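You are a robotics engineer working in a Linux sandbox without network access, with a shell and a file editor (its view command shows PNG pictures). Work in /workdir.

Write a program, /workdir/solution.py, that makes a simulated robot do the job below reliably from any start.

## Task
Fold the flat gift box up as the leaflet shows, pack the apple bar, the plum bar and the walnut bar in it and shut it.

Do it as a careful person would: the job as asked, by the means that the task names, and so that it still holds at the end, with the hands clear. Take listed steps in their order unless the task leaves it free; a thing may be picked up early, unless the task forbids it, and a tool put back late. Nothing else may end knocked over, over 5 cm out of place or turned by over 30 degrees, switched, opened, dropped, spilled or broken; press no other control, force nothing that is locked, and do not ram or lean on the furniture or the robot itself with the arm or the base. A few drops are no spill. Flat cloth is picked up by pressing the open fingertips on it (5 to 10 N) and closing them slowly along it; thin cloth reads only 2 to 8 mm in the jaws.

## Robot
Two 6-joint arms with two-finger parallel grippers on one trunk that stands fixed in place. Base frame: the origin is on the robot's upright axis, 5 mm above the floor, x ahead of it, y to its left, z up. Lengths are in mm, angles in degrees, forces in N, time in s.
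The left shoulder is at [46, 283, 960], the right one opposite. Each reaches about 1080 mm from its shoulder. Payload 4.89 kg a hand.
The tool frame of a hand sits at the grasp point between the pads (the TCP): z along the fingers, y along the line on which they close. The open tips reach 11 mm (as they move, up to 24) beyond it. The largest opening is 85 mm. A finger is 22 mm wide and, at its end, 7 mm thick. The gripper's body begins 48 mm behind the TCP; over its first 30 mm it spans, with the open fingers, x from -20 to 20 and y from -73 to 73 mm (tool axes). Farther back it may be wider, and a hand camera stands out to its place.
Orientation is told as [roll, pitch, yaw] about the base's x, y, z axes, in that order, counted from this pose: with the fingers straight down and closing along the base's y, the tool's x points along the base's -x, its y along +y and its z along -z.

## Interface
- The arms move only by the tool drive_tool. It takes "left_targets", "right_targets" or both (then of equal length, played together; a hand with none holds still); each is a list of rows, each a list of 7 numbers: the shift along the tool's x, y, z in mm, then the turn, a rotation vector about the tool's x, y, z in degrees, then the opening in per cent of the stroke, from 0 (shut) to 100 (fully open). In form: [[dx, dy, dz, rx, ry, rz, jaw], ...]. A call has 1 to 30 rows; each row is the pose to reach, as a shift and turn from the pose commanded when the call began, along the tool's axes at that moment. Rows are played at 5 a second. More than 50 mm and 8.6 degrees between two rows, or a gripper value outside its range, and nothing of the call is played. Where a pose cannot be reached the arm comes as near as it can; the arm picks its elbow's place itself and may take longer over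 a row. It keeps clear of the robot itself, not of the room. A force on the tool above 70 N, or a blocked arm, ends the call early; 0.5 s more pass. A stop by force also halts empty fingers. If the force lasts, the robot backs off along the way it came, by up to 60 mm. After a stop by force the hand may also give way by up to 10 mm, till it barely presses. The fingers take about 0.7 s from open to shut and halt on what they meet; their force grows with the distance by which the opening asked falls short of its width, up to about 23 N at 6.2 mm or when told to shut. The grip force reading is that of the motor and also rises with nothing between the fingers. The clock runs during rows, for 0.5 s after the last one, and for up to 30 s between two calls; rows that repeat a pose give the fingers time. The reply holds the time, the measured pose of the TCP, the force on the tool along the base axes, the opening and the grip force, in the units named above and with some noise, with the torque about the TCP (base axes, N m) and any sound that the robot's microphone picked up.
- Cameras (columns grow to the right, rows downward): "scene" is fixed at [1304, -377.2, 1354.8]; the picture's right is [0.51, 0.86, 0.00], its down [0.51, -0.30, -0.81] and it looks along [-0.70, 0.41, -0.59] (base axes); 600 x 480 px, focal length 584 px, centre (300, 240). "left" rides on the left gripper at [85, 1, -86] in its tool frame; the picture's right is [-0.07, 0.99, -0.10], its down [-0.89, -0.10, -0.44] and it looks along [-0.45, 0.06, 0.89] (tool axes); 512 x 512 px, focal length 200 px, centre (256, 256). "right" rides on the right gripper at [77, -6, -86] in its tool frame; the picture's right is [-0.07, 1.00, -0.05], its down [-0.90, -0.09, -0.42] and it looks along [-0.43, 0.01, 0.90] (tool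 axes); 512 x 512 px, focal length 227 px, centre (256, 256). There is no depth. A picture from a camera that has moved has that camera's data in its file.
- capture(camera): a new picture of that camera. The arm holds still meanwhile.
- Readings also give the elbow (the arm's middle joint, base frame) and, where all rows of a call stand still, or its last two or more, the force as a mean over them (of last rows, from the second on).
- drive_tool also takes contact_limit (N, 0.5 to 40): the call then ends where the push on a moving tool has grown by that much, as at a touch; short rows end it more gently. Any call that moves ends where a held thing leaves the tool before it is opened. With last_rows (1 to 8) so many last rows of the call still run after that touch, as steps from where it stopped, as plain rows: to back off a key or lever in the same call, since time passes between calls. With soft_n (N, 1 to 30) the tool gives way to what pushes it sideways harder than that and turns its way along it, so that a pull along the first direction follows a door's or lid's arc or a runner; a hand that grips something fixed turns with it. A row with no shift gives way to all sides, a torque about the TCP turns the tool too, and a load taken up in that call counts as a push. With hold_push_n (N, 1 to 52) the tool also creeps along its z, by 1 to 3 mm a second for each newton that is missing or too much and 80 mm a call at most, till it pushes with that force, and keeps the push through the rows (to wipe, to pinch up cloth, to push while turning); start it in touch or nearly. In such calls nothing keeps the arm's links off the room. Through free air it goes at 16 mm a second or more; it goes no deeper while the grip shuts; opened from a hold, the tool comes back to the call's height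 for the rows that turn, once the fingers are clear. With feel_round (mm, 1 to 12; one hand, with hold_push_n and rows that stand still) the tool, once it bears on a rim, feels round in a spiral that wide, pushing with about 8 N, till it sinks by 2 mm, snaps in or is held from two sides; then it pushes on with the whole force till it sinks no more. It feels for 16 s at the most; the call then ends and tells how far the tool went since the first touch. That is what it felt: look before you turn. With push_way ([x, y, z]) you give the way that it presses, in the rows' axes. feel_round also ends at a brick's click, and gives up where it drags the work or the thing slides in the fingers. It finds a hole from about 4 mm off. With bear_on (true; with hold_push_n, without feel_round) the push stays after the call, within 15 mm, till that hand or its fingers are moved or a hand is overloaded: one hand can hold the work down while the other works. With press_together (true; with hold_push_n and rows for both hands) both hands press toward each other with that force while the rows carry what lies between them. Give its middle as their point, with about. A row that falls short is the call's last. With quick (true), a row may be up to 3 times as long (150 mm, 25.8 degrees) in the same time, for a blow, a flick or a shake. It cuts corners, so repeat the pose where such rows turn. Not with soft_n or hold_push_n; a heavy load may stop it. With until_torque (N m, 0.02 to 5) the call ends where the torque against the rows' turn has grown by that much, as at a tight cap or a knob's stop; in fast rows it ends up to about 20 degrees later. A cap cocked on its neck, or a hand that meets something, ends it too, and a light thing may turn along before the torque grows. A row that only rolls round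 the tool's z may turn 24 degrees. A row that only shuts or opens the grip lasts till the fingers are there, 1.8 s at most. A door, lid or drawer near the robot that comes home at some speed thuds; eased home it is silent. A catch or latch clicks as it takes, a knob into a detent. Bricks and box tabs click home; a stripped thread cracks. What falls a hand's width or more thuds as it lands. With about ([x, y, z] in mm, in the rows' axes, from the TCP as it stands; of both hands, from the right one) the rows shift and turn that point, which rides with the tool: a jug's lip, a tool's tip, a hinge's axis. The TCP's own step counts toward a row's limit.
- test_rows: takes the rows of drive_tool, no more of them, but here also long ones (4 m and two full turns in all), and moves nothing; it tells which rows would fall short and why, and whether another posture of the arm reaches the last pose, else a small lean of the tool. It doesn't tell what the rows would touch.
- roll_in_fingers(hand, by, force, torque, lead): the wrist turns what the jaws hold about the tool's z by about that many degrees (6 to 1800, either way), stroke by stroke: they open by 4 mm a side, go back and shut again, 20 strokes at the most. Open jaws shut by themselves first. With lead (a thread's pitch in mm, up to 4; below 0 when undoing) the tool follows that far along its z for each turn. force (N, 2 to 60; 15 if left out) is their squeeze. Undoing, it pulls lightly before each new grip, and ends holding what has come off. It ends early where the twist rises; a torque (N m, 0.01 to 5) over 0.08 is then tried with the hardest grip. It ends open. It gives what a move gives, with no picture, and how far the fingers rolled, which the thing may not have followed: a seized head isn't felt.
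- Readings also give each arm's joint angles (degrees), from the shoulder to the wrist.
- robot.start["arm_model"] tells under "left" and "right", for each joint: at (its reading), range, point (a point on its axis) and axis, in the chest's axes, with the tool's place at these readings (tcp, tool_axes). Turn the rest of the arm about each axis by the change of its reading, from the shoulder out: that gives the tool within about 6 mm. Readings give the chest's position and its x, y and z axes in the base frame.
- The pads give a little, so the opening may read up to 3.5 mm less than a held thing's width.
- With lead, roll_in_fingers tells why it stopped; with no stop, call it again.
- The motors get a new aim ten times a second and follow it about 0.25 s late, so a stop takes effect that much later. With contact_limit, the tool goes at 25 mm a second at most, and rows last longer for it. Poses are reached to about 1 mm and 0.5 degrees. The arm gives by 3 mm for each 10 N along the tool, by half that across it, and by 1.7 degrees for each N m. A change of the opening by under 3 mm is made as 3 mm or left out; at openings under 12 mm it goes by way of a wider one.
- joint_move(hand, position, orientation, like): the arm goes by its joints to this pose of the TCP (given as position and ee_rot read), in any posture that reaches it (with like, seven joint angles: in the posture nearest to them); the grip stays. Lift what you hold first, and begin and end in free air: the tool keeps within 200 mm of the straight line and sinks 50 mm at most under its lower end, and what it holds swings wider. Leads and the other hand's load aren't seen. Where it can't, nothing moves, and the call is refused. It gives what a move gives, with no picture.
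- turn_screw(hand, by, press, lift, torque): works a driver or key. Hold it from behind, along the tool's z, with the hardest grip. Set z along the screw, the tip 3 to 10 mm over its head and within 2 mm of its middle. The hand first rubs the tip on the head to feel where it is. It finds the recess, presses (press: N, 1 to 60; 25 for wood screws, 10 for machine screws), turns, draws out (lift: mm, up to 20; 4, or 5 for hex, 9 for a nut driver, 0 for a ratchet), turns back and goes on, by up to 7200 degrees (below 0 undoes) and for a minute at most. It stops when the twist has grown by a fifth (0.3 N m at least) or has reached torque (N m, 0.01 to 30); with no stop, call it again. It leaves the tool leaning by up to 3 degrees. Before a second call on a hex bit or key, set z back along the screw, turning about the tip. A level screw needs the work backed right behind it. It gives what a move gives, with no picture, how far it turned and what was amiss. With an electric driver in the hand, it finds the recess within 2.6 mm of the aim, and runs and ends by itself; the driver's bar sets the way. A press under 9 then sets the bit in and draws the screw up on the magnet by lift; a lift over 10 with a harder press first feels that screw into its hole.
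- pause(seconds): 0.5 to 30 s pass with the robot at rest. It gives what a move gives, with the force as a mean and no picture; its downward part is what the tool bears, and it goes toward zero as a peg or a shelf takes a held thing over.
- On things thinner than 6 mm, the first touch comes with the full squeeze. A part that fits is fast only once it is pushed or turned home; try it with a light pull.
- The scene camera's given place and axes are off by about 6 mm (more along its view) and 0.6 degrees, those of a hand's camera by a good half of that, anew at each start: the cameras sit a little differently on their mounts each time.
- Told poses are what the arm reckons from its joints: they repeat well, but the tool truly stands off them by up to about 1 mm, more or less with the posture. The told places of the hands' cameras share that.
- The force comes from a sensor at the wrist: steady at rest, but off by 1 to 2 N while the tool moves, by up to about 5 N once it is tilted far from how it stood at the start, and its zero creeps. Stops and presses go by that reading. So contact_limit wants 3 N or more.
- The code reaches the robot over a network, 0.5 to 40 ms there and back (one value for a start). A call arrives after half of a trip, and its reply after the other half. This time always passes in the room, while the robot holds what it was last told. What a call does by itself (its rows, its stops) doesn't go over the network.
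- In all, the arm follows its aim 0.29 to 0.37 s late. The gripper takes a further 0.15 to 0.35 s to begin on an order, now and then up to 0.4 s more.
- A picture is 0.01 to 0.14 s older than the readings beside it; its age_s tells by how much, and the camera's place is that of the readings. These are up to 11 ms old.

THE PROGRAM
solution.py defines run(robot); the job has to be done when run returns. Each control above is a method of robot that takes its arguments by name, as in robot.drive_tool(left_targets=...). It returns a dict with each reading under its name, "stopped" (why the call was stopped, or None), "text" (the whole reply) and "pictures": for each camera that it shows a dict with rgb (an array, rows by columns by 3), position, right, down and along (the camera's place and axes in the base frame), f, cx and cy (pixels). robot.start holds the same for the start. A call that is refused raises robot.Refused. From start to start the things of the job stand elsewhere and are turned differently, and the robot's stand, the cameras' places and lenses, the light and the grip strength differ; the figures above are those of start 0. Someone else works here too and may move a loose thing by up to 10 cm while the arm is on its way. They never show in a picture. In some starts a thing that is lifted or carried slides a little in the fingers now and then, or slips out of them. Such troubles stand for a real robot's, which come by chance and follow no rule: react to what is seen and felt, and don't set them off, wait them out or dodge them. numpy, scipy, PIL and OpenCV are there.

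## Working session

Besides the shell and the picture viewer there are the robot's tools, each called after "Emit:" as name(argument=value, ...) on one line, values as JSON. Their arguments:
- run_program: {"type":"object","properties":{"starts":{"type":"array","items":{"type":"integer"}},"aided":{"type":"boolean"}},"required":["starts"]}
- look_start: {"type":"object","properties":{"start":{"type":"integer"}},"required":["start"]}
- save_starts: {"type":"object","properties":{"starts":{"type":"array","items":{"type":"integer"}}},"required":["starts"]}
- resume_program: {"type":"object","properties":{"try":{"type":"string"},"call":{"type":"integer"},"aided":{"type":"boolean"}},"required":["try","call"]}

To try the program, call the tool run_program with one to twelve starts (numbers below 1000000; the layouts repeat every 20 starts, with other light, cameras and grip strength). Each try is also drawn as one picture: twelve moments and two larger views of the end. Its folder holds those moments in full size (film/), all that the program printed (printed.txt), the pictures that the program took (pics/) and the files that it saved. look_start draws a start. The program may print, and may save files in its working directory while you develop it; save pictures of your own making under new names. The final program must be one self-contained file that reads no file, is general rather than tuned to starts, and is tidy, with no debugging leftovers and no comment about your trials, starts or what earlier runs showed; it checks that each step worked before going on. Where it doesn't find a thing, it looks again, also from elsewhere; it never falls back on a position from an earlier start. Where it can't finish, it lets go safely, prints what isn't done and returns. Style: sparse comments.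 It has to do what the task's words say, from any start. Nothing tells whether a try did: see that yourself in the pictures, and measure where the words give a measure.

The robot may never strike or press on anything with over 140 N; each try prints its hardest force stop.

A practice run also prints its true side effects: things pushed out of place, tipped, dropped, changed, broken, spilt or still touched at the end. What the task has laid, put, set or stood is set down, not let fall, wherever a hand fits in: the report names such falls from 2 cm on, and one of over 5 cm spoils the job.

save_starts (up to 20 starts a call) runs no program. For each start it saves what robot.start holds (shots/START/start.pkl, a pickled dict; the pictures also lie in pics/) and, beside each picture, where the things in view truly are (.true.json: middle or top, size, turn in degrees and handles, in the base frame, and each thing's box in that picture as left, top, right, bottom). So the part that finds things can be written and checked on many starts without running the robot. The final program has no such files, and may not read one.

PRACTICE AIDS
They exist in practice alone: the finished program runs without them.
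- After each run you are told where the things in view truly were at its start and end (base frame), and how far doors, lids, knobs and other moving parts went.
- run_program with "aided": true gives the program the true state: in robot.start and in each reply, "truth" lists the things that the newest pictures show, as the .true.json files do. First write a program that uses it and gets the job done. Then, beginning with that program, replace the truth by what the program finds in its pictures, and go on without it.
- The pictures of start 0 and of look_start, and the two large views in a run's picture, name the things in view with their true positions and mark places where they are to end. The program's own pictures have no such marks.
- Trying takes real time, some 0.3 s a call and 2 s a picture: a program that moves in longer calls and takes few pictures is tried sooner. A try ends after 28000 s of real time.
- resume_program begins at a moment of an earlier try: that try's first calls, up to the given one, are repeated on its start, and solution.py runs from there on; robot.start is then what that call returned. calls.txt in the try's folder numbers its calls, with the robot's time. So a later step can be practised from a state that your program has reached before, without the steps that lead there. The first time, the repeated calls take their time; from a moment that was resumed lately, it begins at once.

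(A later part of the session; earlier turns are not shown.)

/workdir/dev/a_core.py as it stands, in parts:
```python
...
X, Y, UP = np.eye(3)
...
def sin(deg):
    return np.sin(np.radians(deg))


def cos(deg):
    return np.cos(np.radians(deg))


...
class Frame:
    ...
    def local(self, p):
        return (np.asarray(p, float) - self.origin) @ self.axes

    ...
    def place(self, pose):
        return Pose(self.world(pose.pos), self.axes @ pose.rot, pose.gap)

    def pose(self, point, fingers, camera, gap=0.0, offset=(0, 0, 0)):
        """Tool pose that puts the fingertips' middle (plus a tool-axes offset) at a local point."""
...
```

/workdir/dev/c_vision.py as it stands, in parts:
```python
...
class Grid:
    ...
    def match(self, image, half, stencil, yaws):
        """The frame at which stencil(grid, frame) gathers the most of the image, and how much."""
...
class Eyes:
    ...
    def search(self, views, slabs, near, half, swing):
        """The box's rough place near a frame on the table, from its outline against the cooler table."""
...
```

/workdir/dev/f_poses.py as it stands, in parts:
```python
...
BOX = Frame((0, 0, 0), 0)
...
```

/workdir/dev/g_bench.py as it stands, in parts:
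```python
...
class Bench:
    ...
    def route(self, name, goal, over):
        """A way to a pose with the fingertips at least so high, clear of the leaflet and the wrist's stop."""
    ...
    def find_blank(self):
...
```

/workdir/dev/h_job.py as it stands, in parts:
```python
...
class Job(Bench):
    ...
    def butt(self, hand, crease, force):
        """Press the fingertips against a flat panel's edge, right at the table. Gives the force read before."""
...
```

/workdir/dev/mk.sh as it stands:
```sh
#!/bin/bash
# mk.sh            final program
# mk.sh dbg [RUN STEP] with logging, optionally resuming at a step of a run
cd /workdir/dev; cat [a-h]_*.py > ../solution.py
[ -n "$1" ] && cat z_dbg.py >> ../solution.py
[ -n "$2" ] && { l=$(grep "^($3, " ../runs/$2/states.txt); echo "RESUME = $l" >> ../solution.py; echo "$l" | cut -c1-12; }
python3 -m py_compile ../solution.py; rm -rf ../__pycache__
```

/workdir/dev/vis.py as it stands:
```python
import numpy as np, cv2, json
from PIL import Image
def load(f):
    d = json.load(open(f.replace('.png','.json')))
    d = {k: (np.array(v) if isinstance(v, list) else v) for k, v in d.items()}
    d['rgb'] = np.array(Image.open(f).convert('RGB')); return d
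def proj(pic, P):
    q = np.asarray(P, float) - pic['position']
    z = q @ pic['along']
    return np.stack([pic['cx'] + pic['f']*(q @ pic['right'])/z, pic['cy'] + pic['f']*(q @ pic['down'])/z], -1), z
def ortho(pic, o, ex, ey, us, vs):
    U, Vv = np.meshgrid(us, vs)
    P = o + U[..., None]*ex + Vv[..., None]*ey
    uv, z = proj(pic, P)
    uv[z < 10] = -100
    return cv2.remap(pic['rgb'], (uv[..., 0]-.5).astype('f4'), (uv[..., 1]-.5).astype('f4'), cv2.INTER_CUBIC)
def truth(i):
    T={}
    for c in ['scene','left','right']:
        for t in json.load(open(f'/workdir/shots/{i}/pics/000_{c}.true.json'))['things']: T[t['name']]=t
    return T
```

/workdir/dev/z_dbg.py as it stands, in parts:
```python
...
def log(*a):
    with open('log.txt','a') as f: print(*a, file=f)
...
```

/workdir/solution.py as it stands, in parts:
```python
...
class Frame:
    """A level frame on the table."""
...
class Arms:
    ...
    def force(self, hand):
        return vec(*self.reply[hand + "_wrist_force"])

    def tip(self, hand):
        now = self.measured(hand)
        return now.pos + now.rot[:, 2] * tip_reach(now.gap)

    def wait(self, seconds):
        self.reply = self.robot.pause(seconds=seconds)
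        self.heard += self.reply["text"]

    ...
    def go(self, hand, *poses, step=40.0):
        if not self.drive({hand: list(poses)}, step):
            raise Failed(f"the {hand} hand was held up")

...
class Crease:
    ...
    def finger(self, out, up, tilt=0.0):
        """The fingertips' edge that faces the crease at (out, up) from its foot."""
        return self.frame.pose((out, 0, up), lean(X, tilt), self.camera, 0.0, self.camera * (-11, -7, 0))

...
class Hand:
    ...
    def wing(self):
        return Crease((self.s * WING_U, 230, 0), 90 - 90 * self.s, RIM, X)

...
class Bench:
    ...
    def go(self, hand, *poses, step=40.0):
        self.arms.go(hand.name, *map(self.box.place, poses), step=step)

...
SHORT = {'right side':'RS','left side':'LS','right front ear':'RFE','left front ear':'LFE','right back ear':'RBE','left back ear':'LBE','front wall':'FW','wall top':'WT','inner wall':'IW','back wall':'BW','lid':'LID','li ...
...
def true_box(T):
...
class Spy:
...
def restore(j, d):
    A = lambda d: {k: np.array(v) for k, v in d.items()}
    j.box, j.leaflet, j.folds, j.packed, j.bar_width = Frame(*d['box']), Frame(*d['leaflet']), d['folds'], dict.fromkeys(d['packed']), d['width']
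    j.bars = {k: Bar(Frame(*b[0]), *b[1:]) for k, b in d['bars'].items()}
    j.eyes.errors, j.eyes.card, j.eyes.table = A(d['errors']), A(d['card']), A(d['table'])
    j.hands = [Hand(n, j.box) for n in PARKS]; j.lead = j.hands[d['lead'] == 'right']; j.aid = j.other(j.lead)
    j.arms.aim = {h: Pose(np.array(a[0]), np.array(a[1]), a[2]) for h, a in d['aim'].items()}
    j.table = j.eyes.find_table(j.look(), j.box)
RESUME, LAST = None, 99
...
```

```bash
cd /workdir; dev/sm 034 | cut -c1-190; cat > dev/st <<'E'
#!/bin/bash
# st RUNDIR STEP [lines] : the log of a step
cd /workdir; sed -n "/^STEP $2 /,\$p" runs/$1/log.txt | grep -v ' cap [a-z]* |*$\|lift_off\| park ' | head -${3:-40} | sed 's/; the commanded pose is now the measured one//; s/\.[0-9]\([,)]\)/\1/g; s/stops so far[^N]*N//' | cut -c1-${4:-190}
E
chmod +x dev/st; dev/st 034_start5 2; dev/st 034_start9 2 32; dev/st 034_start12 2 20; dev/st 034_start14 0;  dev/st 034_start17 2 32
```

```text
13:02:42
034_start11 STEP 8 294 DONE END LS=89 LFE=89 LBE=94 RS=89 RFE=89 RBE=94 IW=93 WT=86 FW=89 LW=87 RW=87 FLAP=91 LID=89 BW=91  short:0
034_start12 STEP 2 108 FAILED a panel would not lift off the table END LS=87 LFE=87 LBE=92 RS=90 RFE=88 RBE=94  short:0
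034_start14 STEP 0 0 f FAILED the left hand was held up END   short:0
034_start15 STEP 8 288 DONE END LS=90 LFE=89 LBE=93 RS=90 RFE=89 RBE=94 IW=88 WT=90 FW=89 RW=88 LW=88 FLAP=91 LID=89 BW=91  short:0
034_start16 STEP 8 297 DONE END LS=89 LFE=90 LBE=92 RS=89 RFE=90 RBE=93 IW=96 WT=83 FW=89 LW=87 RW=87 FLAP=91 LID=89 BW=91  short:0
034_start17 STEP 2 118 FAILED the tabs did not click home END LS=89 LBE=92 LFE=89 RS=88 RBE=92 RFE=89 IW=73 WT=1 FW=47 BW=2 LID=-2 RW=1  short:0
034_start18 STEP 8 264 DONE END LS=89 LBE=93 LFE=89 RS=90 RFE=89 RBE=93 IW=93 WT=86 FW=89 LW=87 RW=88 FLAP=91 LID=90 BW=91  short:0
034_start2 STEP 8 307 DONE END LS=89 LBE=93 LFE=90 RS=90 RBE=90 RFE=90 IW=95 WT=84 FW=90 BW=90 LW=88 RW=88 FLAP=91 LID=89  short:0
034_start5 STEP 2 111 FAILED the right hand was held up END RS=90 RBE=93 RFE=87 LS=87 LFE=88 LBE=95 IW=64 WT=2 FW=47  short:2
034_start6 STEP 8 277 DONE END LS=90 LBE=92 LFE=90 RS=90 RBE=90 RFE=90 IW=86 WT=93 FW=90 BW=90 LW=88 RW=88 FLAP=91 LID=90  short:0
034_start8 STEP 8 359 DONE END LS=89 LFE=89 LBE=94 RS=90 RFE=90 RBE=93 IW=93 WT=86 FW=90 LW=88 RW=88 FLAP=91 LID=90 BW=91  short:0
034_start9 STEP 2 111 FAILED the tabs did not click home END LS=87 LBE=92 LFE=87 RS=88 RFE=88 RBE=93 IW=26 WT=-0  short:0
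STEP 2 111 locking the front wall
112 butt 187s r(-0,-198,40) F(0,0,0) |
113 butt 188s r(-0,-197,1) F(0,0,0) |
114 butt 189s r(0,-197,0) F(1,-1,4) |
115 butt 191s r(-0,-190,0) F(-0,-12,4) |
116 butt 192s r(-0,-189,0) F(2,-14,5) |
117 pry 197s r(0,-161,41) F(0,-11,16) | B(2,3,2,0d) IW=61 WT=3
118 bend_front 198s r(-0,-207,49) F(0,0,0) | IW=29 WT=1
119 bend_front 202s r(23,-136,68) F(0,-2,0) | IW=56 WT=11 FW=31
120 bend_front 205s r(24,-76,76) F(0,-1,3) | IW=60 WT=12 RFE=88 FW=72
121 bend_front 209s r(24,-59,47) F(0,0,4) | IW=113 FW=86
122 bend_front 212s l(-23,38,6) F(-0,0,30) g21 r(24,-59,46) F(0,-0,4) | IW=114
123 bend_front 214s r(23,-146,101) F(0,-0,-0) | IW=64 WT=2 FW=47 RFE=87
   agreement 0.36
   agreement 0.92
   agreement 0.92
   agreement 0.92
   track 3.5 err(0'9,0'2,0'9,-0'2)
129 fold_front 217s r(23,-145,104) F(0,-2,1) g70 | B(1,-0,2,0d) right hand out of reach, approached as far as the arm can: row 6 (row 6: the arm would meet the robot's body; short by 2.0 mm 
130 fold_front 218s r(23,-145,104) F(0,-1,0) g70 | right hand out of reach, approached as far as the arm can: row 1 (row 1: the arm would meet the robot's body; short by 32.0 mm and 6.0 degr
FAILED the right hand was held up
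END RS=90 RBE=93 RFE=87 LS=87 LFE=88 LBE=95 IW=64 WT=2 FW=47
STEP 2 111 locking the front wall
112 butt 189s l(1,-197,40) F(0,-0,0) |
113 butt 190s l(1,-197,1) F(-0,-0,0) |
114 butt 191s l(1,-197,0) F(-1,-0,3) |
115 butt 193s l(1,-187,2) F(0,-3,8) |
116 butt 194s l(1,-182,3) F(-1,-4,8) |
117 butt 195s l(1,-180,2) F(-1,-4,8) |
118 pry 200s l(1,-157,32) F(-0,0,0) |
119 pry 200s l(1,-207,62) F(-0,-0,0) |
   agreement 0.61
   track 1.0 err(0'1,1'9,0'5,0'2)
122 butt 202s l(0,-197,40) F(-0,-0,0) |
123 butt 203s l(1,-197,1) F(-0,-0,1) |
124 butt 204s l(0,-197,0) F(-1,-0,4) |
125 butt 206s l(1,-186,2) F(-1,-4,8) |
126 butt 207s l(1,-180,3) F(-1,-4,8) |
127 butt 208s l(1,-179,2) F(-0,-4,9) |
128 pry 213s l(0,-156,31) F(-0,-0,0) |
129 pry 214s l(0,-207,61) F(-0,0,0) |
   agreement 0.61
   track 0.4 err(0'1,2'0,0'5,0'1)
132 butt 216s l(0,-197,40) F(-0,0,1) |
133 butt 216s l(1,-197,2) F(-0,0,0) |
134 butt 218s l(0,-197,0) F(-1,-0,3) |
135 butt 220s l(0,-189,0) F(-1,-13,4) |
136 butt 221s l(0,-186,0) F(-1,-17,6) | B(1,5,2,0d)
137 butt 222s l(1,-184,0) F(-2,-17,6) | B(1,7,2,-1d)
138 butt 222s l(1,-184,0) F(-2,-19,6) |
139 pry 227s l(1,-160,38) F(-4,-16,20) | B(1,9,2,-1d) IW=56 WT=2
140 bend_front 228s l(0,-207,50) F(-0,-0,0) | IW=26
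141 bend_front 232s l(-23,-136,69) F(-0,-0,0) | WT=-0
142 bend_front 235s l(-23,-76,75) F(-0,0,0) |
STEP 2 108 locking the front wall
109 butt 179s l(0,-197,39) F(-0,0,0) |
110 butt 180s l(0,-197,1) F(-0,0,0) |
111 butt 181s l(0,-197,-1) F(0,-0,-0) |
112 butt 182s l(0,-197,-2) F(-0,-0,-0) |
113 butt 182s l(0,-197,-3) F(0,-0,0) |
114 butt 183s l(0,-197,-3) F(-0,0,0) |
115 butt 186s l(0,-195,-2) F(-2,-24,8) |
116 pry 190s l(0,-160,35) F(-0,-0,-0) | B(-1,3,2,-1d)
117 pry 191s l(0,-207,62) F(-0,0,-0) |
   agreement 0.52
   track 1.2 err(-0'5,2'0,0'5,-0'1)
120 butt 193s l(0,-197,39) F(-0,0,1) |
121 butt 194s l(0,-197,1) F(-0,0,0) |
122 butt 195s l(0,-197,-1) F(-0,0,0) |
123 butt 196s l(0,-197,-1) F(-0,-0,0) |
124 butt 197s l(0,-197,-2) F(-0,0,0) |
125 butt 198s l(0,-197,-3) F(-0,0,0) |
126 butt 200s l(0,-196,-2) F(-2,-30,8) |
127 pry 205s l(0,-159,34) F(0,-0,0) |
STEP 0 0 finding the box
   agreement 0.98
1 survey 3s r(114,19,199) F(0,-0,-0) | B(1,3,-2,-0d)
2 survey 7s l(-116,17,214) F(-0,-7,25) g35 | a(-179,-129,5,159d) p(-182,117,5,92d) w(-179,1,5,-88d) LEAF(-170,135,154,92d,tilt50)
5 survey 10s r(105,-0,110) F(1,-0,0) |
6 survey 11s l(-107,16,210) F(2,1,2) g50 | p(-168,116,5,87d) w(-175,0,5,-93d) LEAF(-150,132,150,84d,tilt54)  stopped in row 6 (left hand): the force on the tool passed its limit at 81 N (the
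FAILED the left hand was held up
END 
STEP 2 118 locking the front wall
119 butt 188s l(-0,-197,39) F(0,-0,0) |
120 butt 189s l(0,-198,1) F(0,-0,0) |
121 butt 190s l(-0,-197,0) F(0,0,5) |
122 butt 192s l(-0,-190,0) F(-0,-11,5) |
123 butt 193s l(0,-189,0) F(-1,-15,5) |
124 pry 198s l(-0,-162,41) F(-1,-10,13) | B(-0,4,2,1d) IW=58 WT=6
125 bend_front 199s l(0,-207,49) F(0,0,0) | IW=27 WT=0
126 bend_front 202s l(-23,-137,68) F(1,-2,-0) | IW=53 WT=11 FW=32
127 bend_front 205s l(-24,-76,76) F(1,-1,3) | IW=57 FW=74
128 bend_front 209s l(-24,-59,47) F(0,0,4) | IW=112 WT=12 LFE=89 FW=87
129 bend_front 213s l(-24,-59,46) F(0,-0,4) r(25,39,7) F(2,-1,30) g20 | IW=113
130 bend_front 214s l(-23,-146,100) F(0,0,-0) | IW=64 WT=2 FW=48 LFE=88
   agreement 0.46
   agreement 0.75
   agreement 0.75
   agreement 0.75
   track 3.7 err(-0'6,0'9,0'8,0'3)
136 fold_front 218s l(-24,-105,55) F(1,-1,-0) g70 | B(-1,1,2,1d)
137 fold_front 219s l(-24,-61,66) F(1,-3,-1) g70 | LFE=90 FW=89 RFE=90
138 fold_front 223s l(-24,-77,37) F(0,-11,5) g45 | IW=122 WT=-3 LFE=88 FW=68 RS=90 RFE=88
139 fold_front 225s l(-24,-77,29) F(2,8,9) g48 | IW=117 LFE=99 WT=3 FW=72 RS=92 RFE=99 LS=92
140 let_go 227s r(25,32,73) F(1,-2,-1) g28 |
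141 fold_front 229s r(48,-83,64) F(1,-1,-0) |
142 fold_front 230s r(48,-83,62) F(1,-2,-0) |
143 fold_front 231s r(48,-83,59) F(1,-2,-0) |
144 fold_front 232s r(48,-83,56) F(0,-2,-0) |
145 fold_front 233s r(48,-83,56) F(0,-2,2) |
146 fold_front 234s r(48,-83,55) F(1,-5,16) |
147 fold_front 235s r(48,-83,55) F(1,-8,29) |
148 fold_front 236s r(48,-83,55) F(1,-11,42) | FW=73
149 fold_front 237s r(48,-83,55) F(1,-14,57) |
```

```bash
cd /workdir/dev; python3 - <<'E'
from off import *
import pickle
from vis import truth
for i in (14,15,11,18,19):
    class R: start=pickle.load(open(f'/workdir/shots/{i}/start.pkl','rb'))
    j=Job(R); j.find_blank(); h=j.hands[0]; cam=h.out*cos(70)-Y*h.far*sin(70)
    r=j.route('left',j.box.place(BOX.pose((h.s*115,h.far*20,200),-UP,cam)),0)
    print(i,j.leaflet.local(j.arms.aim['left'].pos),[j.leaflet.local(p.pos).round() for p in r])
E
cd ..; dev/st 034_start8 0 400 | grep -c butt;  grep "STEP" runs/034_start8/log.txt; for d in runs/034*; do echo $d $(grep -c "butt.*,\(39\|40\|41\)\.[0-9]) F" $d/log.txt); done; dev/st 034_start8 3 90 | grep -v "agreem" | cut -c1-150
```

```text
14 [-141.27  115.27  261.15] [array([-141.,  115.,  261.]), array([ -74., -197.,  224.]), array([ -74., -197.,  224.])]
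15 [ 43.43 112.17 243.72] [array([ 43., 112., 299.]), array([-144., -179.,  299.]), array([-144., -179.,  224.])]
11 [ -2.17 131.64 266.01] [array([ -2., 132., 298.]), array([ -44., -229.,  298.]), array([ -44., -229.,  224.])]
18 [-115.12  139.32  251.64] [array([-115.,  139.,  351.]), array([ -37., -165.,  351.]), array([ -37., -165.,  224.])]
19 [ 44.2  138.54 301.32] [array([ 44., 139., 301.]), array([  25., -175.,  224.]), array([  25., -175.,  224.])]
81
STEP 0 0 finding the box
STEP 1 24 folding the sides and ears
STEP 2 126 locking the front wall
STEP 3 195 packing the apple bar
STEP 4 213 packing the plum bar
STEP 5 227 packing the walnut bar
STEP 6 238 folding the lid's wings and flap
STEP 7 343 raising the back wall
STEP 8 359 shutting the lid
runs/034_start11 8
runs/034_start12 6
runs/034_start14 0
runs/034_start15 9
runs/034_start16 9
runs/034_start17 5
runs/034_start18 8
runs/034_start2 10
runs/034_start5 3
runs/034_start6 9
runs/034_start8 16
runs/034_start9 7
STEP 3 195 packing the apple bar
197 hover 312s r(-172,-128,89) F(-0,0,-0) g75 |
   spot_bar apple 94x31 (-1,0,0)
199 take 313s r(-174,-129,27) F(-0,0,0) g45 |
200 take 315s r(-175,-128,5) F(-0,0,-0) g45 |
201 take 316s r(-175,-128,3) F(-1,0,-0) g32 |
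202 carry 320s r(-0,-23,17) F(-0,0,-0) g32 | a(1,-23,21,-180d,tilt1)
203 carry 322s r(-0,-23,10) F(-0,0,-0) g32 | a(0,-23,13,-180d) stopped in row 4 (right hand): the force on the tool changed by as much as was asked; t
204 release 323s r(-0,-24,10) F(-0,0,-0) g38 |
205 release 324s r(-0,-23,95) F(-0,0,-1) g38 |
206 pack 326s r(-0,-23,104) F(-0,0,-1) g76 |
   spot_bar apple 94x33 (-0,-0,0)
208 nudge 331s r(0,-8,90) F(-0,0,-1) | B(-0,-1,2,0d) a(1,-40,13,179d)
   track 3.3 err(1'6,0'9,0'6,0'4)
STEP 4 213 packing the plum bar
214 hover 336s r(-187,209,89) F(-0,-0,-0) g75 | B(2,1,2,0d)
   spot_bar plum 94x31 (-1,-0,0)
216 take 337s r(-191,209,26) F(0,0,-0) g45 |
217 take 339s r(-191,209,4) F(-0,0,0) g45 |
218 take 340s r(-191,209,3) F(-0,0,0) g32 |
219 carry 344s r(-0,9,17) F(-0,0,-0) g32 | p(1,9,24,179d)
220 carry 346s r(0,9,7) F(-0,0,-0) g32 | p(1,9,14,179d)
221 release 347s r(-0,9,8) F(-0,0,-0) g38 | a(3,-40,13,179d)
222 release 348s r(0,9,93) F(-0,0,-1) g38 |
223 pack 350s r(-0,8,101) F(-0,0,-1) g76 |
   spot_bar plum 93x32 (-0,0,-0)
225 nudge 355s r(0,24,90) F(-0,0,-0) | p(0,-7,13,178d)
   track 1.3 err(0'8,0'8,0'6,0'2)
STEP 5 227 packing the walnut bar
228 hover 359s r(-176,38,89) F(-0,0,-0) g75 |
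   spot_bar walnut 96x33 (1,0,-0)
230 take 361s r(-178,40,26) F(-0,0,-0) g47 |
231 take 362s r(-178,40,4) F(-0,0,-0) g47 |
232 take 364s r(-179,40,2) F(-0,0,0) g32 |
233 carry 368s r(0,41,17) F(-0,0,-1) g32 | w(-1,42,25,0d)
234 carry 369s r(0,41,7) F(-0,0,-0) g32 | w(-0,42,15,0d)
235 release 370s r(0,41,8) F(-0,0,-0) g38 | p(0,-9,13,179d) w(-0,42,13,0d)
236 release 371s r(0,41,93) F(-0,0,-1) g38 |
237 pack 373s r(0,41,101) F(0,0,-0) g76 |
   spot_bar walnut 94x34 (-0,-0,0)
STEP 6 238 folding the lid's wings and flap
   best_place (0,25,0) 0 right
240 drag 382s l(-23,-83,80) F(0,-0,0) g35 |
   track 1.2 err(-0'3,0'4,0'6,0'2)
243 drag 383s l(-23,-82,25) F(0,0,0) g35 | B(-0,0,2,0d)
244 drag 385s l(-23,-82,24) F(0,-0,1) g10 | IW=93
245 drag 388s l(-48,-89,24) F(1,-0,0) g10 | B(-25,-6,2,0d) a(-24,-47,13,178d) p(-26,-14,13,179d) w(-27,35,13,-1d)
246 drag 389s l(-23,-82,25) F(1,-0,0) g30 | B(-0,1,2,0d) WT=86
247 drag 390s l(-23,-82,85) F(0,0,-0) g30 |
248 hold 393s l(-135,200,95) F(0,-0,-0) |
249 hold 396s r(14,199,79) F(0,1,-1) g45 |
   track 2.1 err(1'4,0'8,0'6,0'4)
252 hold 398s r(15,199,10) F(0,1,-1) g45 | B(1,1,2,1d)
253 hold 400s r(15,201,7) F(1,1,21) g37 |
254 hold 401s r(15,201,6) F(-0,-1,28) g48 |
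   track 0.4 err(1'2,1'0,0'6,0'3)
257 butt 404s l(-132,230,40) F(-0,-0,0) |
258 butt 405s l(-132,230,2) F(0,-0,0) |
259 butt 406s l(-131,230,0) F(0,0,1) |
260 butt 406s l(-131,229,0) F(0,1,2) |
261 butt 409s l(-126,230,0) F(-13,-2,4) |
262 butt 410s l(-125,230,0) F(-15,-1,3) |
263 pry 414s l(-107,230,22) F(0,-0,-0) |
264 pry 415s l(-141,230,51) F(0,0,-0) |
   track 1.9 err(1'7,0'8,0'6,0'2)
267 butt 416s l(-131,230,40) F(0,0,0) |
268 butt 417s l(-131,229,3) F(0,-0,-0) |
269 butt 418s l(-131,229,0) F(0,0,0) |
270 butt 419s l(-132,230,0) F(1,-1,2) |
271 butt 422s l(-126,230,0) F(-15,-0,4) |
272 butt 422s l(-125,231,0) F(-17,-1,2) |
273 pry 426s l(-106,229,21) F(-0,-0,0) | LW=1
274 pry 428s l(-141,229,51) F(0,-0,0) |
   track 1.4 err(1'7,1'3,0'6,0'5)
277 butt 430s l(-131,229,40) F(0,-0,-0) |
278 butt 431s l(-131,230,2) F(-0,0,0) |
279 butt 432s l(-132,230,0) F(0,-0,2) |
280 butt 434s l(-126,230,0) F(-17,-1,2) | a(2,-39,13,179d) p(1,-8,13,179d) w(-0,43,13,-0d) LW=0
281 butt 436s l(-125,231,0) F(-21,0,2) |
282 pry 440s l(-105,229,21) F(0,0,-0) | LW=6
```

```bash
cd /workdir; cat > dev/prys.py <<'E'
import re,sys,glob
for d in sorted(sum([glob.glob(f'/workdir/runs/{a}*') for a in sys.argv[1:]],[])):
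    L=[l for l in open(d+'/log.txt') if re.match(r'\d+ (pry|butt) ',l)]; out=[]; prev=None
    for l in L:
        m=re.search(r' ([lr])\(([^)]*)\) F\(([^)]*)\)',l); p=eval(m[2]); F=eval(m[3])
        if prev and prev[0][2]<4 and 15<p[2]<48:
            q,G=prev; k='S' if abs(q[1])<60 else 'I' if q[1]<0 else 'W' if q[1]<300 else 'F'
            h=max(abs(G[0]),abs(G[1])); ok=sum(x*x for x in F)>6
            out.append(f"{k}{m[1]}{h:.0f}/{G[2]:.0f}"+('+' if ok else 'X'))
        prev=p,F
    print(d[14:],' '.join(out))
E
python3 dev/prys.py 028 031 034
```

```text
028_start0 Sl16/4+ Sr17/2+ Il15/5+ Wr15/2+ Wl15/5+ Fl18/0+
028_start1 Sl16/7+ Sr18/3+ Il14/5+ Wr18/4+ Wl16/5+ Fl19/1+
028_start2 Sr17/5X Sr21/4+ Sl18/6X Sl22/7+ Ir16/1+
028_start5 Sl18/5+ Sr15/3+ Il14/5+
031_start10 Sr15/1+ Sl16/7+ Ir16/5+ Wr17/2+ Wl16/5+ Wl17/8+ Fl17/2+
031_start13 Sr20/9X Sr22/10X Sr23/8+ Sl17/3X Sl20/2+ Ir15/6+ Wl16/3X Wl18/3+ Wr18/5X Wr22/4+ Fr17/1+
031_start15 
031_start2 Sr17/4X Sr20/4+ Sl17/6X Sl19/6+ Ir14/0+
031_start3 Sl16/-1+ Sr16/7X Sr22/8+ Il17/6+ Wl16/2+ Wr16/2+ Fr21/1+
031_start4 Sl16/5+ Sr18/4+ Il15/6+ Wl16/4+ Wl15/4+ Wr16/2X Wr18/2+ Fr18/-0+
031_start5 Sr16/2+ Sl17/7+
031_start6 Sr17/4+ Sl18/4+ Ir17/0+ Wr20/6+ Wl20/4+ Fl16/7+ Fl18/8+
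031_start7 Sr16/5X Sr20/4+ Sl17/3X Sl22/6+ Ir15/4+ Wr15/3X Wr17/2X Wr19/3+ Wl16/6X Wl20/8+ Fl19/1+
031_start8 Sl16/4X Sl20/7+ Sr16/1X Sr25/5+ Il16/7+ Wl17/3X Wl21/3+ Wr16/4X Wr21/4X Wr26/5+ Fr18/0X Fr20/1+
034_start11 Sl15/4+ Sr28/3X Sr30/4X Sr24/4+ Il15/4+ Wl15/5+ Wr15/4+ Fr19/-0+
034_start12 Sl17/4+ Sr16/5+ Il25/8X Il30/8X Il35/12X Il32/9X
034_start14 
034_start15 Sl17/6X Sl23/7+ Sr22/4+ Il15/3+ Wr17/3X Wr20/2+ Wl15/3X Wl20/6+ Fl18/0+
034_start16 Sl16/4+ Sr18/4+ Il7/10X Il6/9X Il6/10X Il18/6+ Wl15/4+ Wr16/5+ Fr19/1+
034_start17 Sl16/4X Sl17/1+ Sr16/5X Sr20/4+ Il15/6+
034_start18 Sl17/5+ Sr18/3+ Il17/6+ Wl16/1X Wl20/2+ Wr16/3X Wr20/4+ Fr22/0+
034_start2 Sr16/2X Sr19/3+ Sl17/6X Sl21/5+ Ir17/1+ Wr21/6X Wr26/7+ Wl23/8X Wl25/5+ Fl17/1+
034_start5 Sr18/2+ Sl15/4+ Ir14/6+
034_start6 Sr16/4X Sr20/6+ Sl18/3X Sl20/3+ Ir17/-0+ Wr18/5X Wr23/6+ Wl19/3+ Fl17/7+
034_start8 Sl17/4X Sl20/7+ Sr16/3X Sr18/3+ Il5/9X Il5/8X Il4/9X Il18/5+ Wl16/4X Wl17/3X Wl21/2X Wl20/5+ Wr15/3X Wr18/-0+ Fr21/-1X Fr19/2+
034_start9 Sl15/4X Sl18/6+ Sr17/1X Sr21/3+ Il5/9X Il5/9X Il19/7+
```

```bash
cd /workdir/dev; cat > exp.sh <<'E'
#!/bin/bash
# exp.sh RUNDIR STEP < body : body of def test(job), run on the restored state with the true box pose
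cd /workdir/dev; ./mk.sh dbg $1 $2 >/dev/null
cat >> ../solution.py <<'X'
def run(robot):
    spy = Spy(robot, 0); robot.start.setdefault('pictures', {}); job = spy.job = Job(spy)
    aim = dict(job.arms.aim); restore(job, RESUME[2]); job.arms.aim = aim; job.arms.wait(0.5)
    t = true_box(spy.truth); job.box = Frame((*t.origin[:2], job.box.origin[2]), t.yaw)
    np.set_printoptions(suppress=True, precision=1)
    ang = lambda n: [t['now'] for t in spy.truth if SHORT.get(t['name'][14:]) == n][0]
    try: test(job, job.arms, ang)
    except Failed as e: print('FAILED', e)
def test(job, A, ang):
X
cat >> ../solution.py
E
chmod +x exp.sh; ./exp.sh 034_start8 6 <<'E'
    h = job.hands[0]; c = h.wing(); B = job.box; A.aim['left'] = A.aim['left']._replace(gap=0)
    free = job.butt(h, c, 18)
    slack = (B.local(A.aim['left'].pos) - c.finger(c.length, 0).pos) @ c.frame.axes; print(slack)
    r = c.length+slack[0]
    for a in (0,2,4,4,4,6,8,8,8,11,14,14,18):
        job.go(h, c.finger(r*cos(a), r*sin(a)+slack[2]))
        print(a, c.frame.local(B.local(A.tip('left')))[::2], ((A.force('left')-free)@B.axes@c.frame.axes)[::2], ang('LW'))
E
```

```text
(no output)
```

Emit:
resume_program(try="034_start8", call=257, aided=true)

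```text
start 8: the program ran to its end; ended at 422 s after 22 calls; force stops 0; side effects: orchard box lid is still touched; orchard box left dust is still touched; picture: runs/035_start8/film.png
truly, at the start (base frame, mm): flat gift box middle [423.0, -217.0, 748.0], turned -105.0 degrees; apple bar middle [453.0, 5.0, 756.0], turned 150.0 degrees; flat gift box inside top [425.0, -218.0, 750.0], turned -105.0 degrees; plum bar middle [786.0, -59.0, 756.0], turned 142.0 degrees; walnut bar middle [618.0, -29.0, 756.0], turned -169.0 degrees; leaflet middle [599.0, 164.0, 879.0], turned -16.0 degrees; flat gift box right lid wing middle [610.0, -366.0, 748.0], turned to 0.0 degrees (shut 90.0, open 0.0); flat gift box lid flap middle [729.0, -299.0, 748.0], turned to 0.0 degrees (shut 90.0, open 0.0); flat gift box lid middle [632.0, -273.0, 748.0], turned to 0.0 degrees (shut 90.0, open 0.0); flat gift box right back ear middle [502.0, -348.0, 748.0], turned to 0.0 degrees (shut 90.0, open 0.0); flat gift box back wall middle [530.0, -246.0, 748.0], turned to -0.0 degrees (shut 90.0, open 0.0); flat gift box left lid wing middle [660.0, -182.0, 748.0], turned to 0.0 degrees (shut 90.0, open 0.0); flat gift box left side middle [450.0, -115.0, 748.0], turned to 0.0 degrees (shut 90.0, open 0.0); flat gift box left back ear middle [557.0, -144.0, 748.0], turned to 0.0 degrees (shut 90.0, open 0.0); flat gift box right side middle [396.0, -319.0, 748.0], turned to 0.0 degrees (shut 90.0, open 0.0); flat gift box left front ear middle [342.0, -86.0, 748.0], turned to -0.0 degrees (shut 90.0, open 0.0)
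truly, at the end (base frame, mm): flat gift box middle [534.0, -168.0, 748.0], turned -105.0 degrees; apple bar middle [494.0, -159.0, 759.0], turned 74.0 degrees; flat gift box inside top [536.0, -169.0, 750.0], turned -105.0 degrees; plum bar middle [526.0, -165.0, 759.0], turned 74.0 degrees; walnut bar middle [575.0, -178.0, 759.0], turned -105.0 degrees; flat gift box lid middle [743.0, -223.0, 748.0], turned to 0.0 degrees (shut 90.0, open 0.0); flat gift box left lid wing middle [771.0, -132.0, 752.0], turned to 10.0 degrees (shut 90.0, open 0.0); flat gift box right lid wing middle [722.0, -317.0, 748.0], turned to 0.1 degrees (shut 90.0, open 0.0); flat gift box back wall middle [641.0, -197.0, 748.0], turned to -0.0 degrees (shut 90.0, open 0.0); flat gift box lid flap middle [841.0, -249.0, 748.0], turned to 0.0 degrees (shut 90.0, open 0.0); flat gift box right back ear middle [599.0, -242.0, 772.0], turned to 93.2 degrees (shut 90.0, open 0.0); flat gift box left back ear middle [627.0, -136.0, 772.0], turned to 93.7 degrees (shut 90.0, open 0.0); flat gift box right side middle [514.0, -247.0, 772.0], turned to 90.1 degrees (shut 90.0, open 0.0); flat gift box left side middle [555.0, -89.0, 772.0], turned to 89.6 degrees (shut 90.0, open 0.0); flat gift box wall top middle [453.0, -147.0, 797.0], turned to 86.1 degrees (shut 90.0, open 0.0); flat gift box front wall middle [450.0, -146.0, 772.0], turned to 89.4 degrees (shut 90.0, open 0.0)
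truly, parts that move: flat gift box right lid wing turns from 90 (shut) to 0 (open) degrees: 0 at the start, 0 to 0.1 on the way, 0.1 at the end; flat gift box lid flap turns from 90 (shut) to 0 (open) degrees: 0 at the start, 0 to 0 on the way, 0 at the end; flat gift box lid turns from 90 (shut) to 0 (open) degrees: 0 at the start, 0 to 0.1 on the way, 0 at the end; flat gift box right back ear turns from 90 (shut) to 0 (open) degrees: 0 at the start, -51.7 to 163.5 on the way, 93.2 at the end; flat gift box back wall turns from 90 (shut) to 0 (open) degrees: -0 at the start, -0.1 to -0 on the way, -0 at the end; flat gift box left lid wing turns from 90 (shut) to 0 (open) degrees: 0 at the start, 0 to 10 on the way, 10 at the end; flat gift box left side turns from 90 (shut) to 0 (open) degrees: 0 at the start, 0 to 151 on the way, 89.6 at the end; flat gift box left back ear turns from 90 (shut) to 0 (open) degrees: 0 at the start, -45.4 to 162.4 on the way, 93.7 at the end
[-8.8 -0.  -0.5]
0 [49.1  0.4] [15.1  3.8] -0.0
2 [48.9  0.4] [15.   2.1] 0.0
4 [48.5  0.4] [14.7  0.3] 0.0
4 [48.5  0.4] [14.7  0. ] 0.0
4 [48.5  0.4] [14.5  0.2] 0.0
6 [48.3  1.2] [14.7 -0.6] 1.1
8 [48.   2.6] [15.2 -0.6] 2.8
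8 [48.   2.6] [14.7 -0.4] 2.9
8 [48.   2.6] [14.7 -0.4] 2.9
11 [48.1  3.5] [14.8 -0.6] 4.4
14 [47.6  5.6] [14.7 -1.2] 7.3
14 [47.6  5.6] [14.8 -1.3] 7.3
18 [47.3  7.4] [14.4 -1.7] 10.0
```

```bash
cd /workdir/dev; sed -i 's/for a in (0,2,4,4,4,6,8,8,8,11,14,14,18):/for a in (8,14,18,21,24,27,30,33,36,39,42,45,48):/' ../solution.py
```

```text
(no output)
```

Emit:
resume_program(try="034_start8", call=257, aided=true)

```text
start 8: the program ran to its end; ended at 422 s after 22 calls; force stops 0; side effects: orchard box lid is still touched; picture: runs/036_start8/film.png
truly, at the start (base frame, mm): flat gift box middle [423.0, -217.0, 748.0], turned -105.0 degrees; apple bar middle [453.0, 5.0, 756.0], turned 150.0 degrees; flat gift box inside top [425.0, -218.0, 750.0], turned -105.0 degrees; plum bar middle [786.0, -59.0, 756.0], turned 142.0 degrees; walnut bar middle [618.0, -29.0, 756.0], turned -169.0 degrees; leaflet middle [599.0, 164.0, 879.0], turned -16.0 degrees; flat gift box right lid wing middle [610.0, -366.0, 748.0], turned to 0.0 degrees (shut 90.0, open 0.0); flat gift box lid flap middle [729.0, -299.0, 748.0], turned to 0.0 degrees (shut 90.0, open 0.0); flat gift box lid middle [632.0, -273.0, 748.0], turned to 0.0 degrees (shut 90.0, open 0.0); flat gift box right back ear middle [502.0, -348.0, 748.0], turned to 0.0 degrees (shut 90.0, open 0.0); flat gift box back wall middle [530.0, -246.0, 748.0], turned to -0.0 degrees (shut 90.0, open 0.0); flat gift box left lid wing middle [660.0, -182.0, 748.0], turned to 0.0 degrees (shut 90.0, open 0.0); flat gift box left side middle [450.0, -115.0, 748.0], turned to 0.0 degrees (shut 90.0, open 0.0); flat gift box left back ear middle [557.0, -144.0, 748.0], turned to 0.0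 degrees (shut 90.0, open 0.0); flat gift box right side middle [396.0, -319.0, 748.0], turned to 0.0 degrees (shut 90.0, open 0.0); flat gift box left front ear middle [342.0, -86.0, 748.0], turned to -0.0 degrees (shut 90.0, open 0.0)
truly, at the end (base frame, mm): flat gift box middle [534.0, -169.0, 748.0], turned -105.0 degrees; apple bar middle [495.0, -160.0, 759.0], turned 74.0 degrees; flat gift box inside top [536.0, -169.0, 750.0], turned -105.0 degrees; plum bar middle [526.0, -166.0, 759.0], turned 74.0 degrees; walnut bar middle [575.0, -178.0, 759.0], turned -105.0 degrees; flat gift box lid middle [743.0, -224.0, 748.0], turned to 0.0 degrees (shut 90.0, open 0.0); flat gift box left lid wing middle [771.0, -132.0, 748.0], turned to 0.0 degrees (shut 90.0, open 0.0); flat gift box right lid wing middle [722.0, -317.0, 748.0], turned to 0.1 degrees (shut 90.0, open 0.0); flat gift box back wall middle [641.0, -197.0, 748.0], turned to -0.0 degrees (shut 90.0, open 0.0); flat gift box lid flap middle [841.0, -250.0, 748.0], turned to 0.0 degrees (shut 90.0, open 0.0); flat gift box right back ear middle [599.0, -242.0, 772.0], turned to 93.2 degrees (shut 90.0, open 0.0); flat gift box left back ear middle [627.0, -137.0, 772.0], turned to 93.7 degrees (shut 90.0, open 0.0); flat gift box right side middle [514.0, -247.0, 772.0], turned to 90.1 degrees (shut 90.0, open 0.0); flat gift box left side middle [555.0, -90.0, 772.0], turned to 89.6 degrees (shut 90.0, open 0.0); flat gift box wall top middle [454.0, -147.0, 797.0], turned to 86.1 degrees (shut 90.0, open 0.0); flat gift box front wall middle [450.0, -146.0, 772.0], turned to 89.4 degrees (shut 90.0, open 0.0)
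truly, parts that move: flat gift box right lid wing turns from 90 (shut) to 0 (open) degrees: 0 at the start, 0 to 0.1 on the way, 0.1 at the end; flat gift box lid flap turns from 90 (shut) to 0 (open) degrees: 0 at the start, 0 to 0 on the way, 0 at the end; flat gift box lid turns from 90 (shut) to 0 (open) degrees: 0 at the start, 0 to 0 on the way, 0 at the end; flat gift box right back ear turns from 90 (shut) to 0 (open) degrees: 0 at the start, 0 to 93.2 on the way, 93.2 at the end; flat gift box back wall turns from 90 (shut) to 0 (open) degrees: -0 at the start, -0 to -0 on the way, -0 at the end; flat gift box left lid wing turns from 90 (shut) to 0 (open) degrees: 0 at the start, 0 to 13.7 on the way, 0 at the end; flat gift box left side turns from 90 (shut) to 0 (open) degrees: 0 at the start, 0 to 89.6 on the way, 89.6 at the end; flat gift box left back ear turns from 90 (shut) to 0 (open) degrees: 0 at the start, 0 to 93.7 on the way, 93.7 at the end
[-8.8 -0.  -0.5]
8 [48.6  2.8] [13.5 -0.7] 3.3
14 [48.   5.6] [13.9 -1.5] 7.2
18 [47.4  7.3] [14.5 -1.6] 9.9
21 [46.8  9.4] [15.5 -1.4] 12.7
24 [46.7 10.1] [14.4 -2.4] 13.7
27 [38.5 13.3] [-0.  0.] 0.0
30 [37.1 14.9] [0.1 0.6] 0.0
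33 [36.7 16.3] [-0.  0.] 0.0
36 [35.7 17.9] [-0.   0.2] 0.0
39 [34.8 18.6] [0.1 0. ] 0.0
42 [33.8 20. ] [-0.5  0.2] 0.0
45 [32.4 21.6] [-0.4 -0.3] 0.0
48 [31.5 22.1] [-0.3 -0.2] 0.0
```

```bash
cd /workdir; dev/st 031_start10 6 100 | grep "pry\|fold_up\|shows" | sed -n 11,32p | cut -c1-120;  dev/st 031_start6 6 100 | grep "pry\|fold_up\|shows" | tail -18 | cut -c1-120; dev/st 034_start11 1 60 | grep "pry\|butt" | sed -n 7,22p | cut -c1-120; grep -h "fold_up" runs/034*/log.txt | grep -o "[LR]S=1[0-9]*\|[LR]W=1[0-9]*\|FLAP=1[0-9]*" | sort | uniq -c | awk '{printf "%s:%s ",$2,$1}'
```

```text
   shows 0.02
220 pry 364s l(-133,229,40) F(0,0,0) |
221 pry 366s l(-132,229,3) F(0,-0,0) |
222 pry 368s l(-132,229,0) F(-1,-1,3) |
223 pry 369s l(-125,230,0) F(-13,1,5) | a(2,-42,11,-1d)
224 pry 370s l(-124,230,0) F(-16,2,5) |
225 pry 374s l(-114,231,23) F(-20,2,7) | B(3,1,2,-1d) a(4,-43,11,-1d) p(-0,-6,11,-0d) w(1,46,11,180d) LW=36
226 fold_up 376s l(-75,229,28) F(-0,-0,0) | LW=15
227 fold_up 378s l(-75,229,27) F(0,-0,0) r(19,201,7) F(5,-2,29) g48 |
228 fold_up 380s l(-132,230,75) F(-0,-0,-0) |
   shows 0.60
230 pry 381s l(-132,230,39) F(0,-0,0) |
231 pry 382s l(-132,230,1) F(-0,-0,0) |
232 pry 383s l(-131,230,0) F(0,0,2) |
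233 pry 385s l(-121,229,0) F(-4,-0,6) |
234 pry 386s l(-120,229,0) F(-16,-2,8) |
235 pry 390s l(-108,229,20) F(-13,-1,7) | LW=49
236 fold_up 393s l(-77,229,28) F(-5,-1,2) | LW=102
237 fold_up 394s l(-77,229,28) F(-5,-0,2) r(19,201,7) F(5,-2,28) g48 |
238 fold_up 396s l(-132,229,75) F(0,-0,-0) | LW=54
   shows 0.00
240 pry 400s l(-20,352,39) F(-0,-0,0) |
230 pry 364s l(19,353,0) F(1,1,3) |
231 pry 365s l(20,347,0) F(0,14,6) |
232 pry 366s l(20,346,0) F(2,16,7) | B(-1,-2,2,-1d) a(-1,-46,12,-179d) w(-1,43,12,179d)
233 pry 370s l(20,335,23) F(4,21,10) | B(-2,-6,2,-1d) a(-3,-50,12,-180d) p(-2,-13,12,-180d) w(-2,39,12,179d) FLAP=36
234 fold_up 374s l(19,287,22) F(1,0,0) | FLAP=17
235 fold_up 377s l(19,287,22) F(1,0,0) r(-14,196,6) F(-4,-3,30) g48 |
236 fold_up 379s l(20,353,75) F(0,0,0) |
   shows 0.81
238 pry 380s l(19,353,40) F(1,0,0) |
239 pry 381s l(19,353,2) F(1,0,0) |
240 pry 382s l(19,353,-0) F(1,0,2) |
241 pry 384s l(19,342,0) F(1,1,3) |
242 pry 385s l(19,341,0) F(0,18,7) |
243 pry 389s l(19,327,19) F(1,6,3) | FLAP=54
244 fold_up 392s l(19,288,23) F(1,2,4) | FLAP=127
245 fold_up 396s l(19,288,23) F(1,1,4) r(-14,196,6) F(-4,-3,30) g48 |
246 fold_up 398s l(19,353,75) F(1,0,0) | FLAP=72
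   shows 0.00
67 butt 84s r(145,0,2) F(0,-0,0) |
68 butt 85s r(145,0,-0) F(0,-0,0) |
69 butt 86s r(145,-0,-1) F(0,-0,0) |
70 butt 87s r(144,0,-2) F(0,-0,0) |
71 butt 88s r(145,0,-3) F(-0,-0,-0) |
72 butt 90s r(144,0,-1) F(27,-2,3) |
73 pry 94s r(118,0,27) F(0,-0,-0) | RS=1
74 pry 95s r(155,0,58) F(-0,-0,0) |
80 butt 98s r(145,-0,40) F(0,-0,0) |
81 butt 99s r(145,0,2) F(-0,-0,0) |
82 butt 100s r(145,0,-0) F(0,-0,0) |
FLAP=131:1 FLAP=133:2 FLAP=134:1 FLAP=137:2 FLAP=138:1 FLAP=139:2 FLAP=140:1 LS=144:7 LS=145:4 LS=149:3 LS=150:2 LS=151:4 LS=152:2 LW=106:2 LW=108:2 LW=109:1 LW=111:3 LW=112:1 RS=144:3 RS=145:5 RS=146:3 RS=149:1 RS=150:2 RS=151:1 RS=153:6 RS=154:1 RW=104:1 RW=110:1 RW=111:2 RW=112:2 RW=114:1 
```

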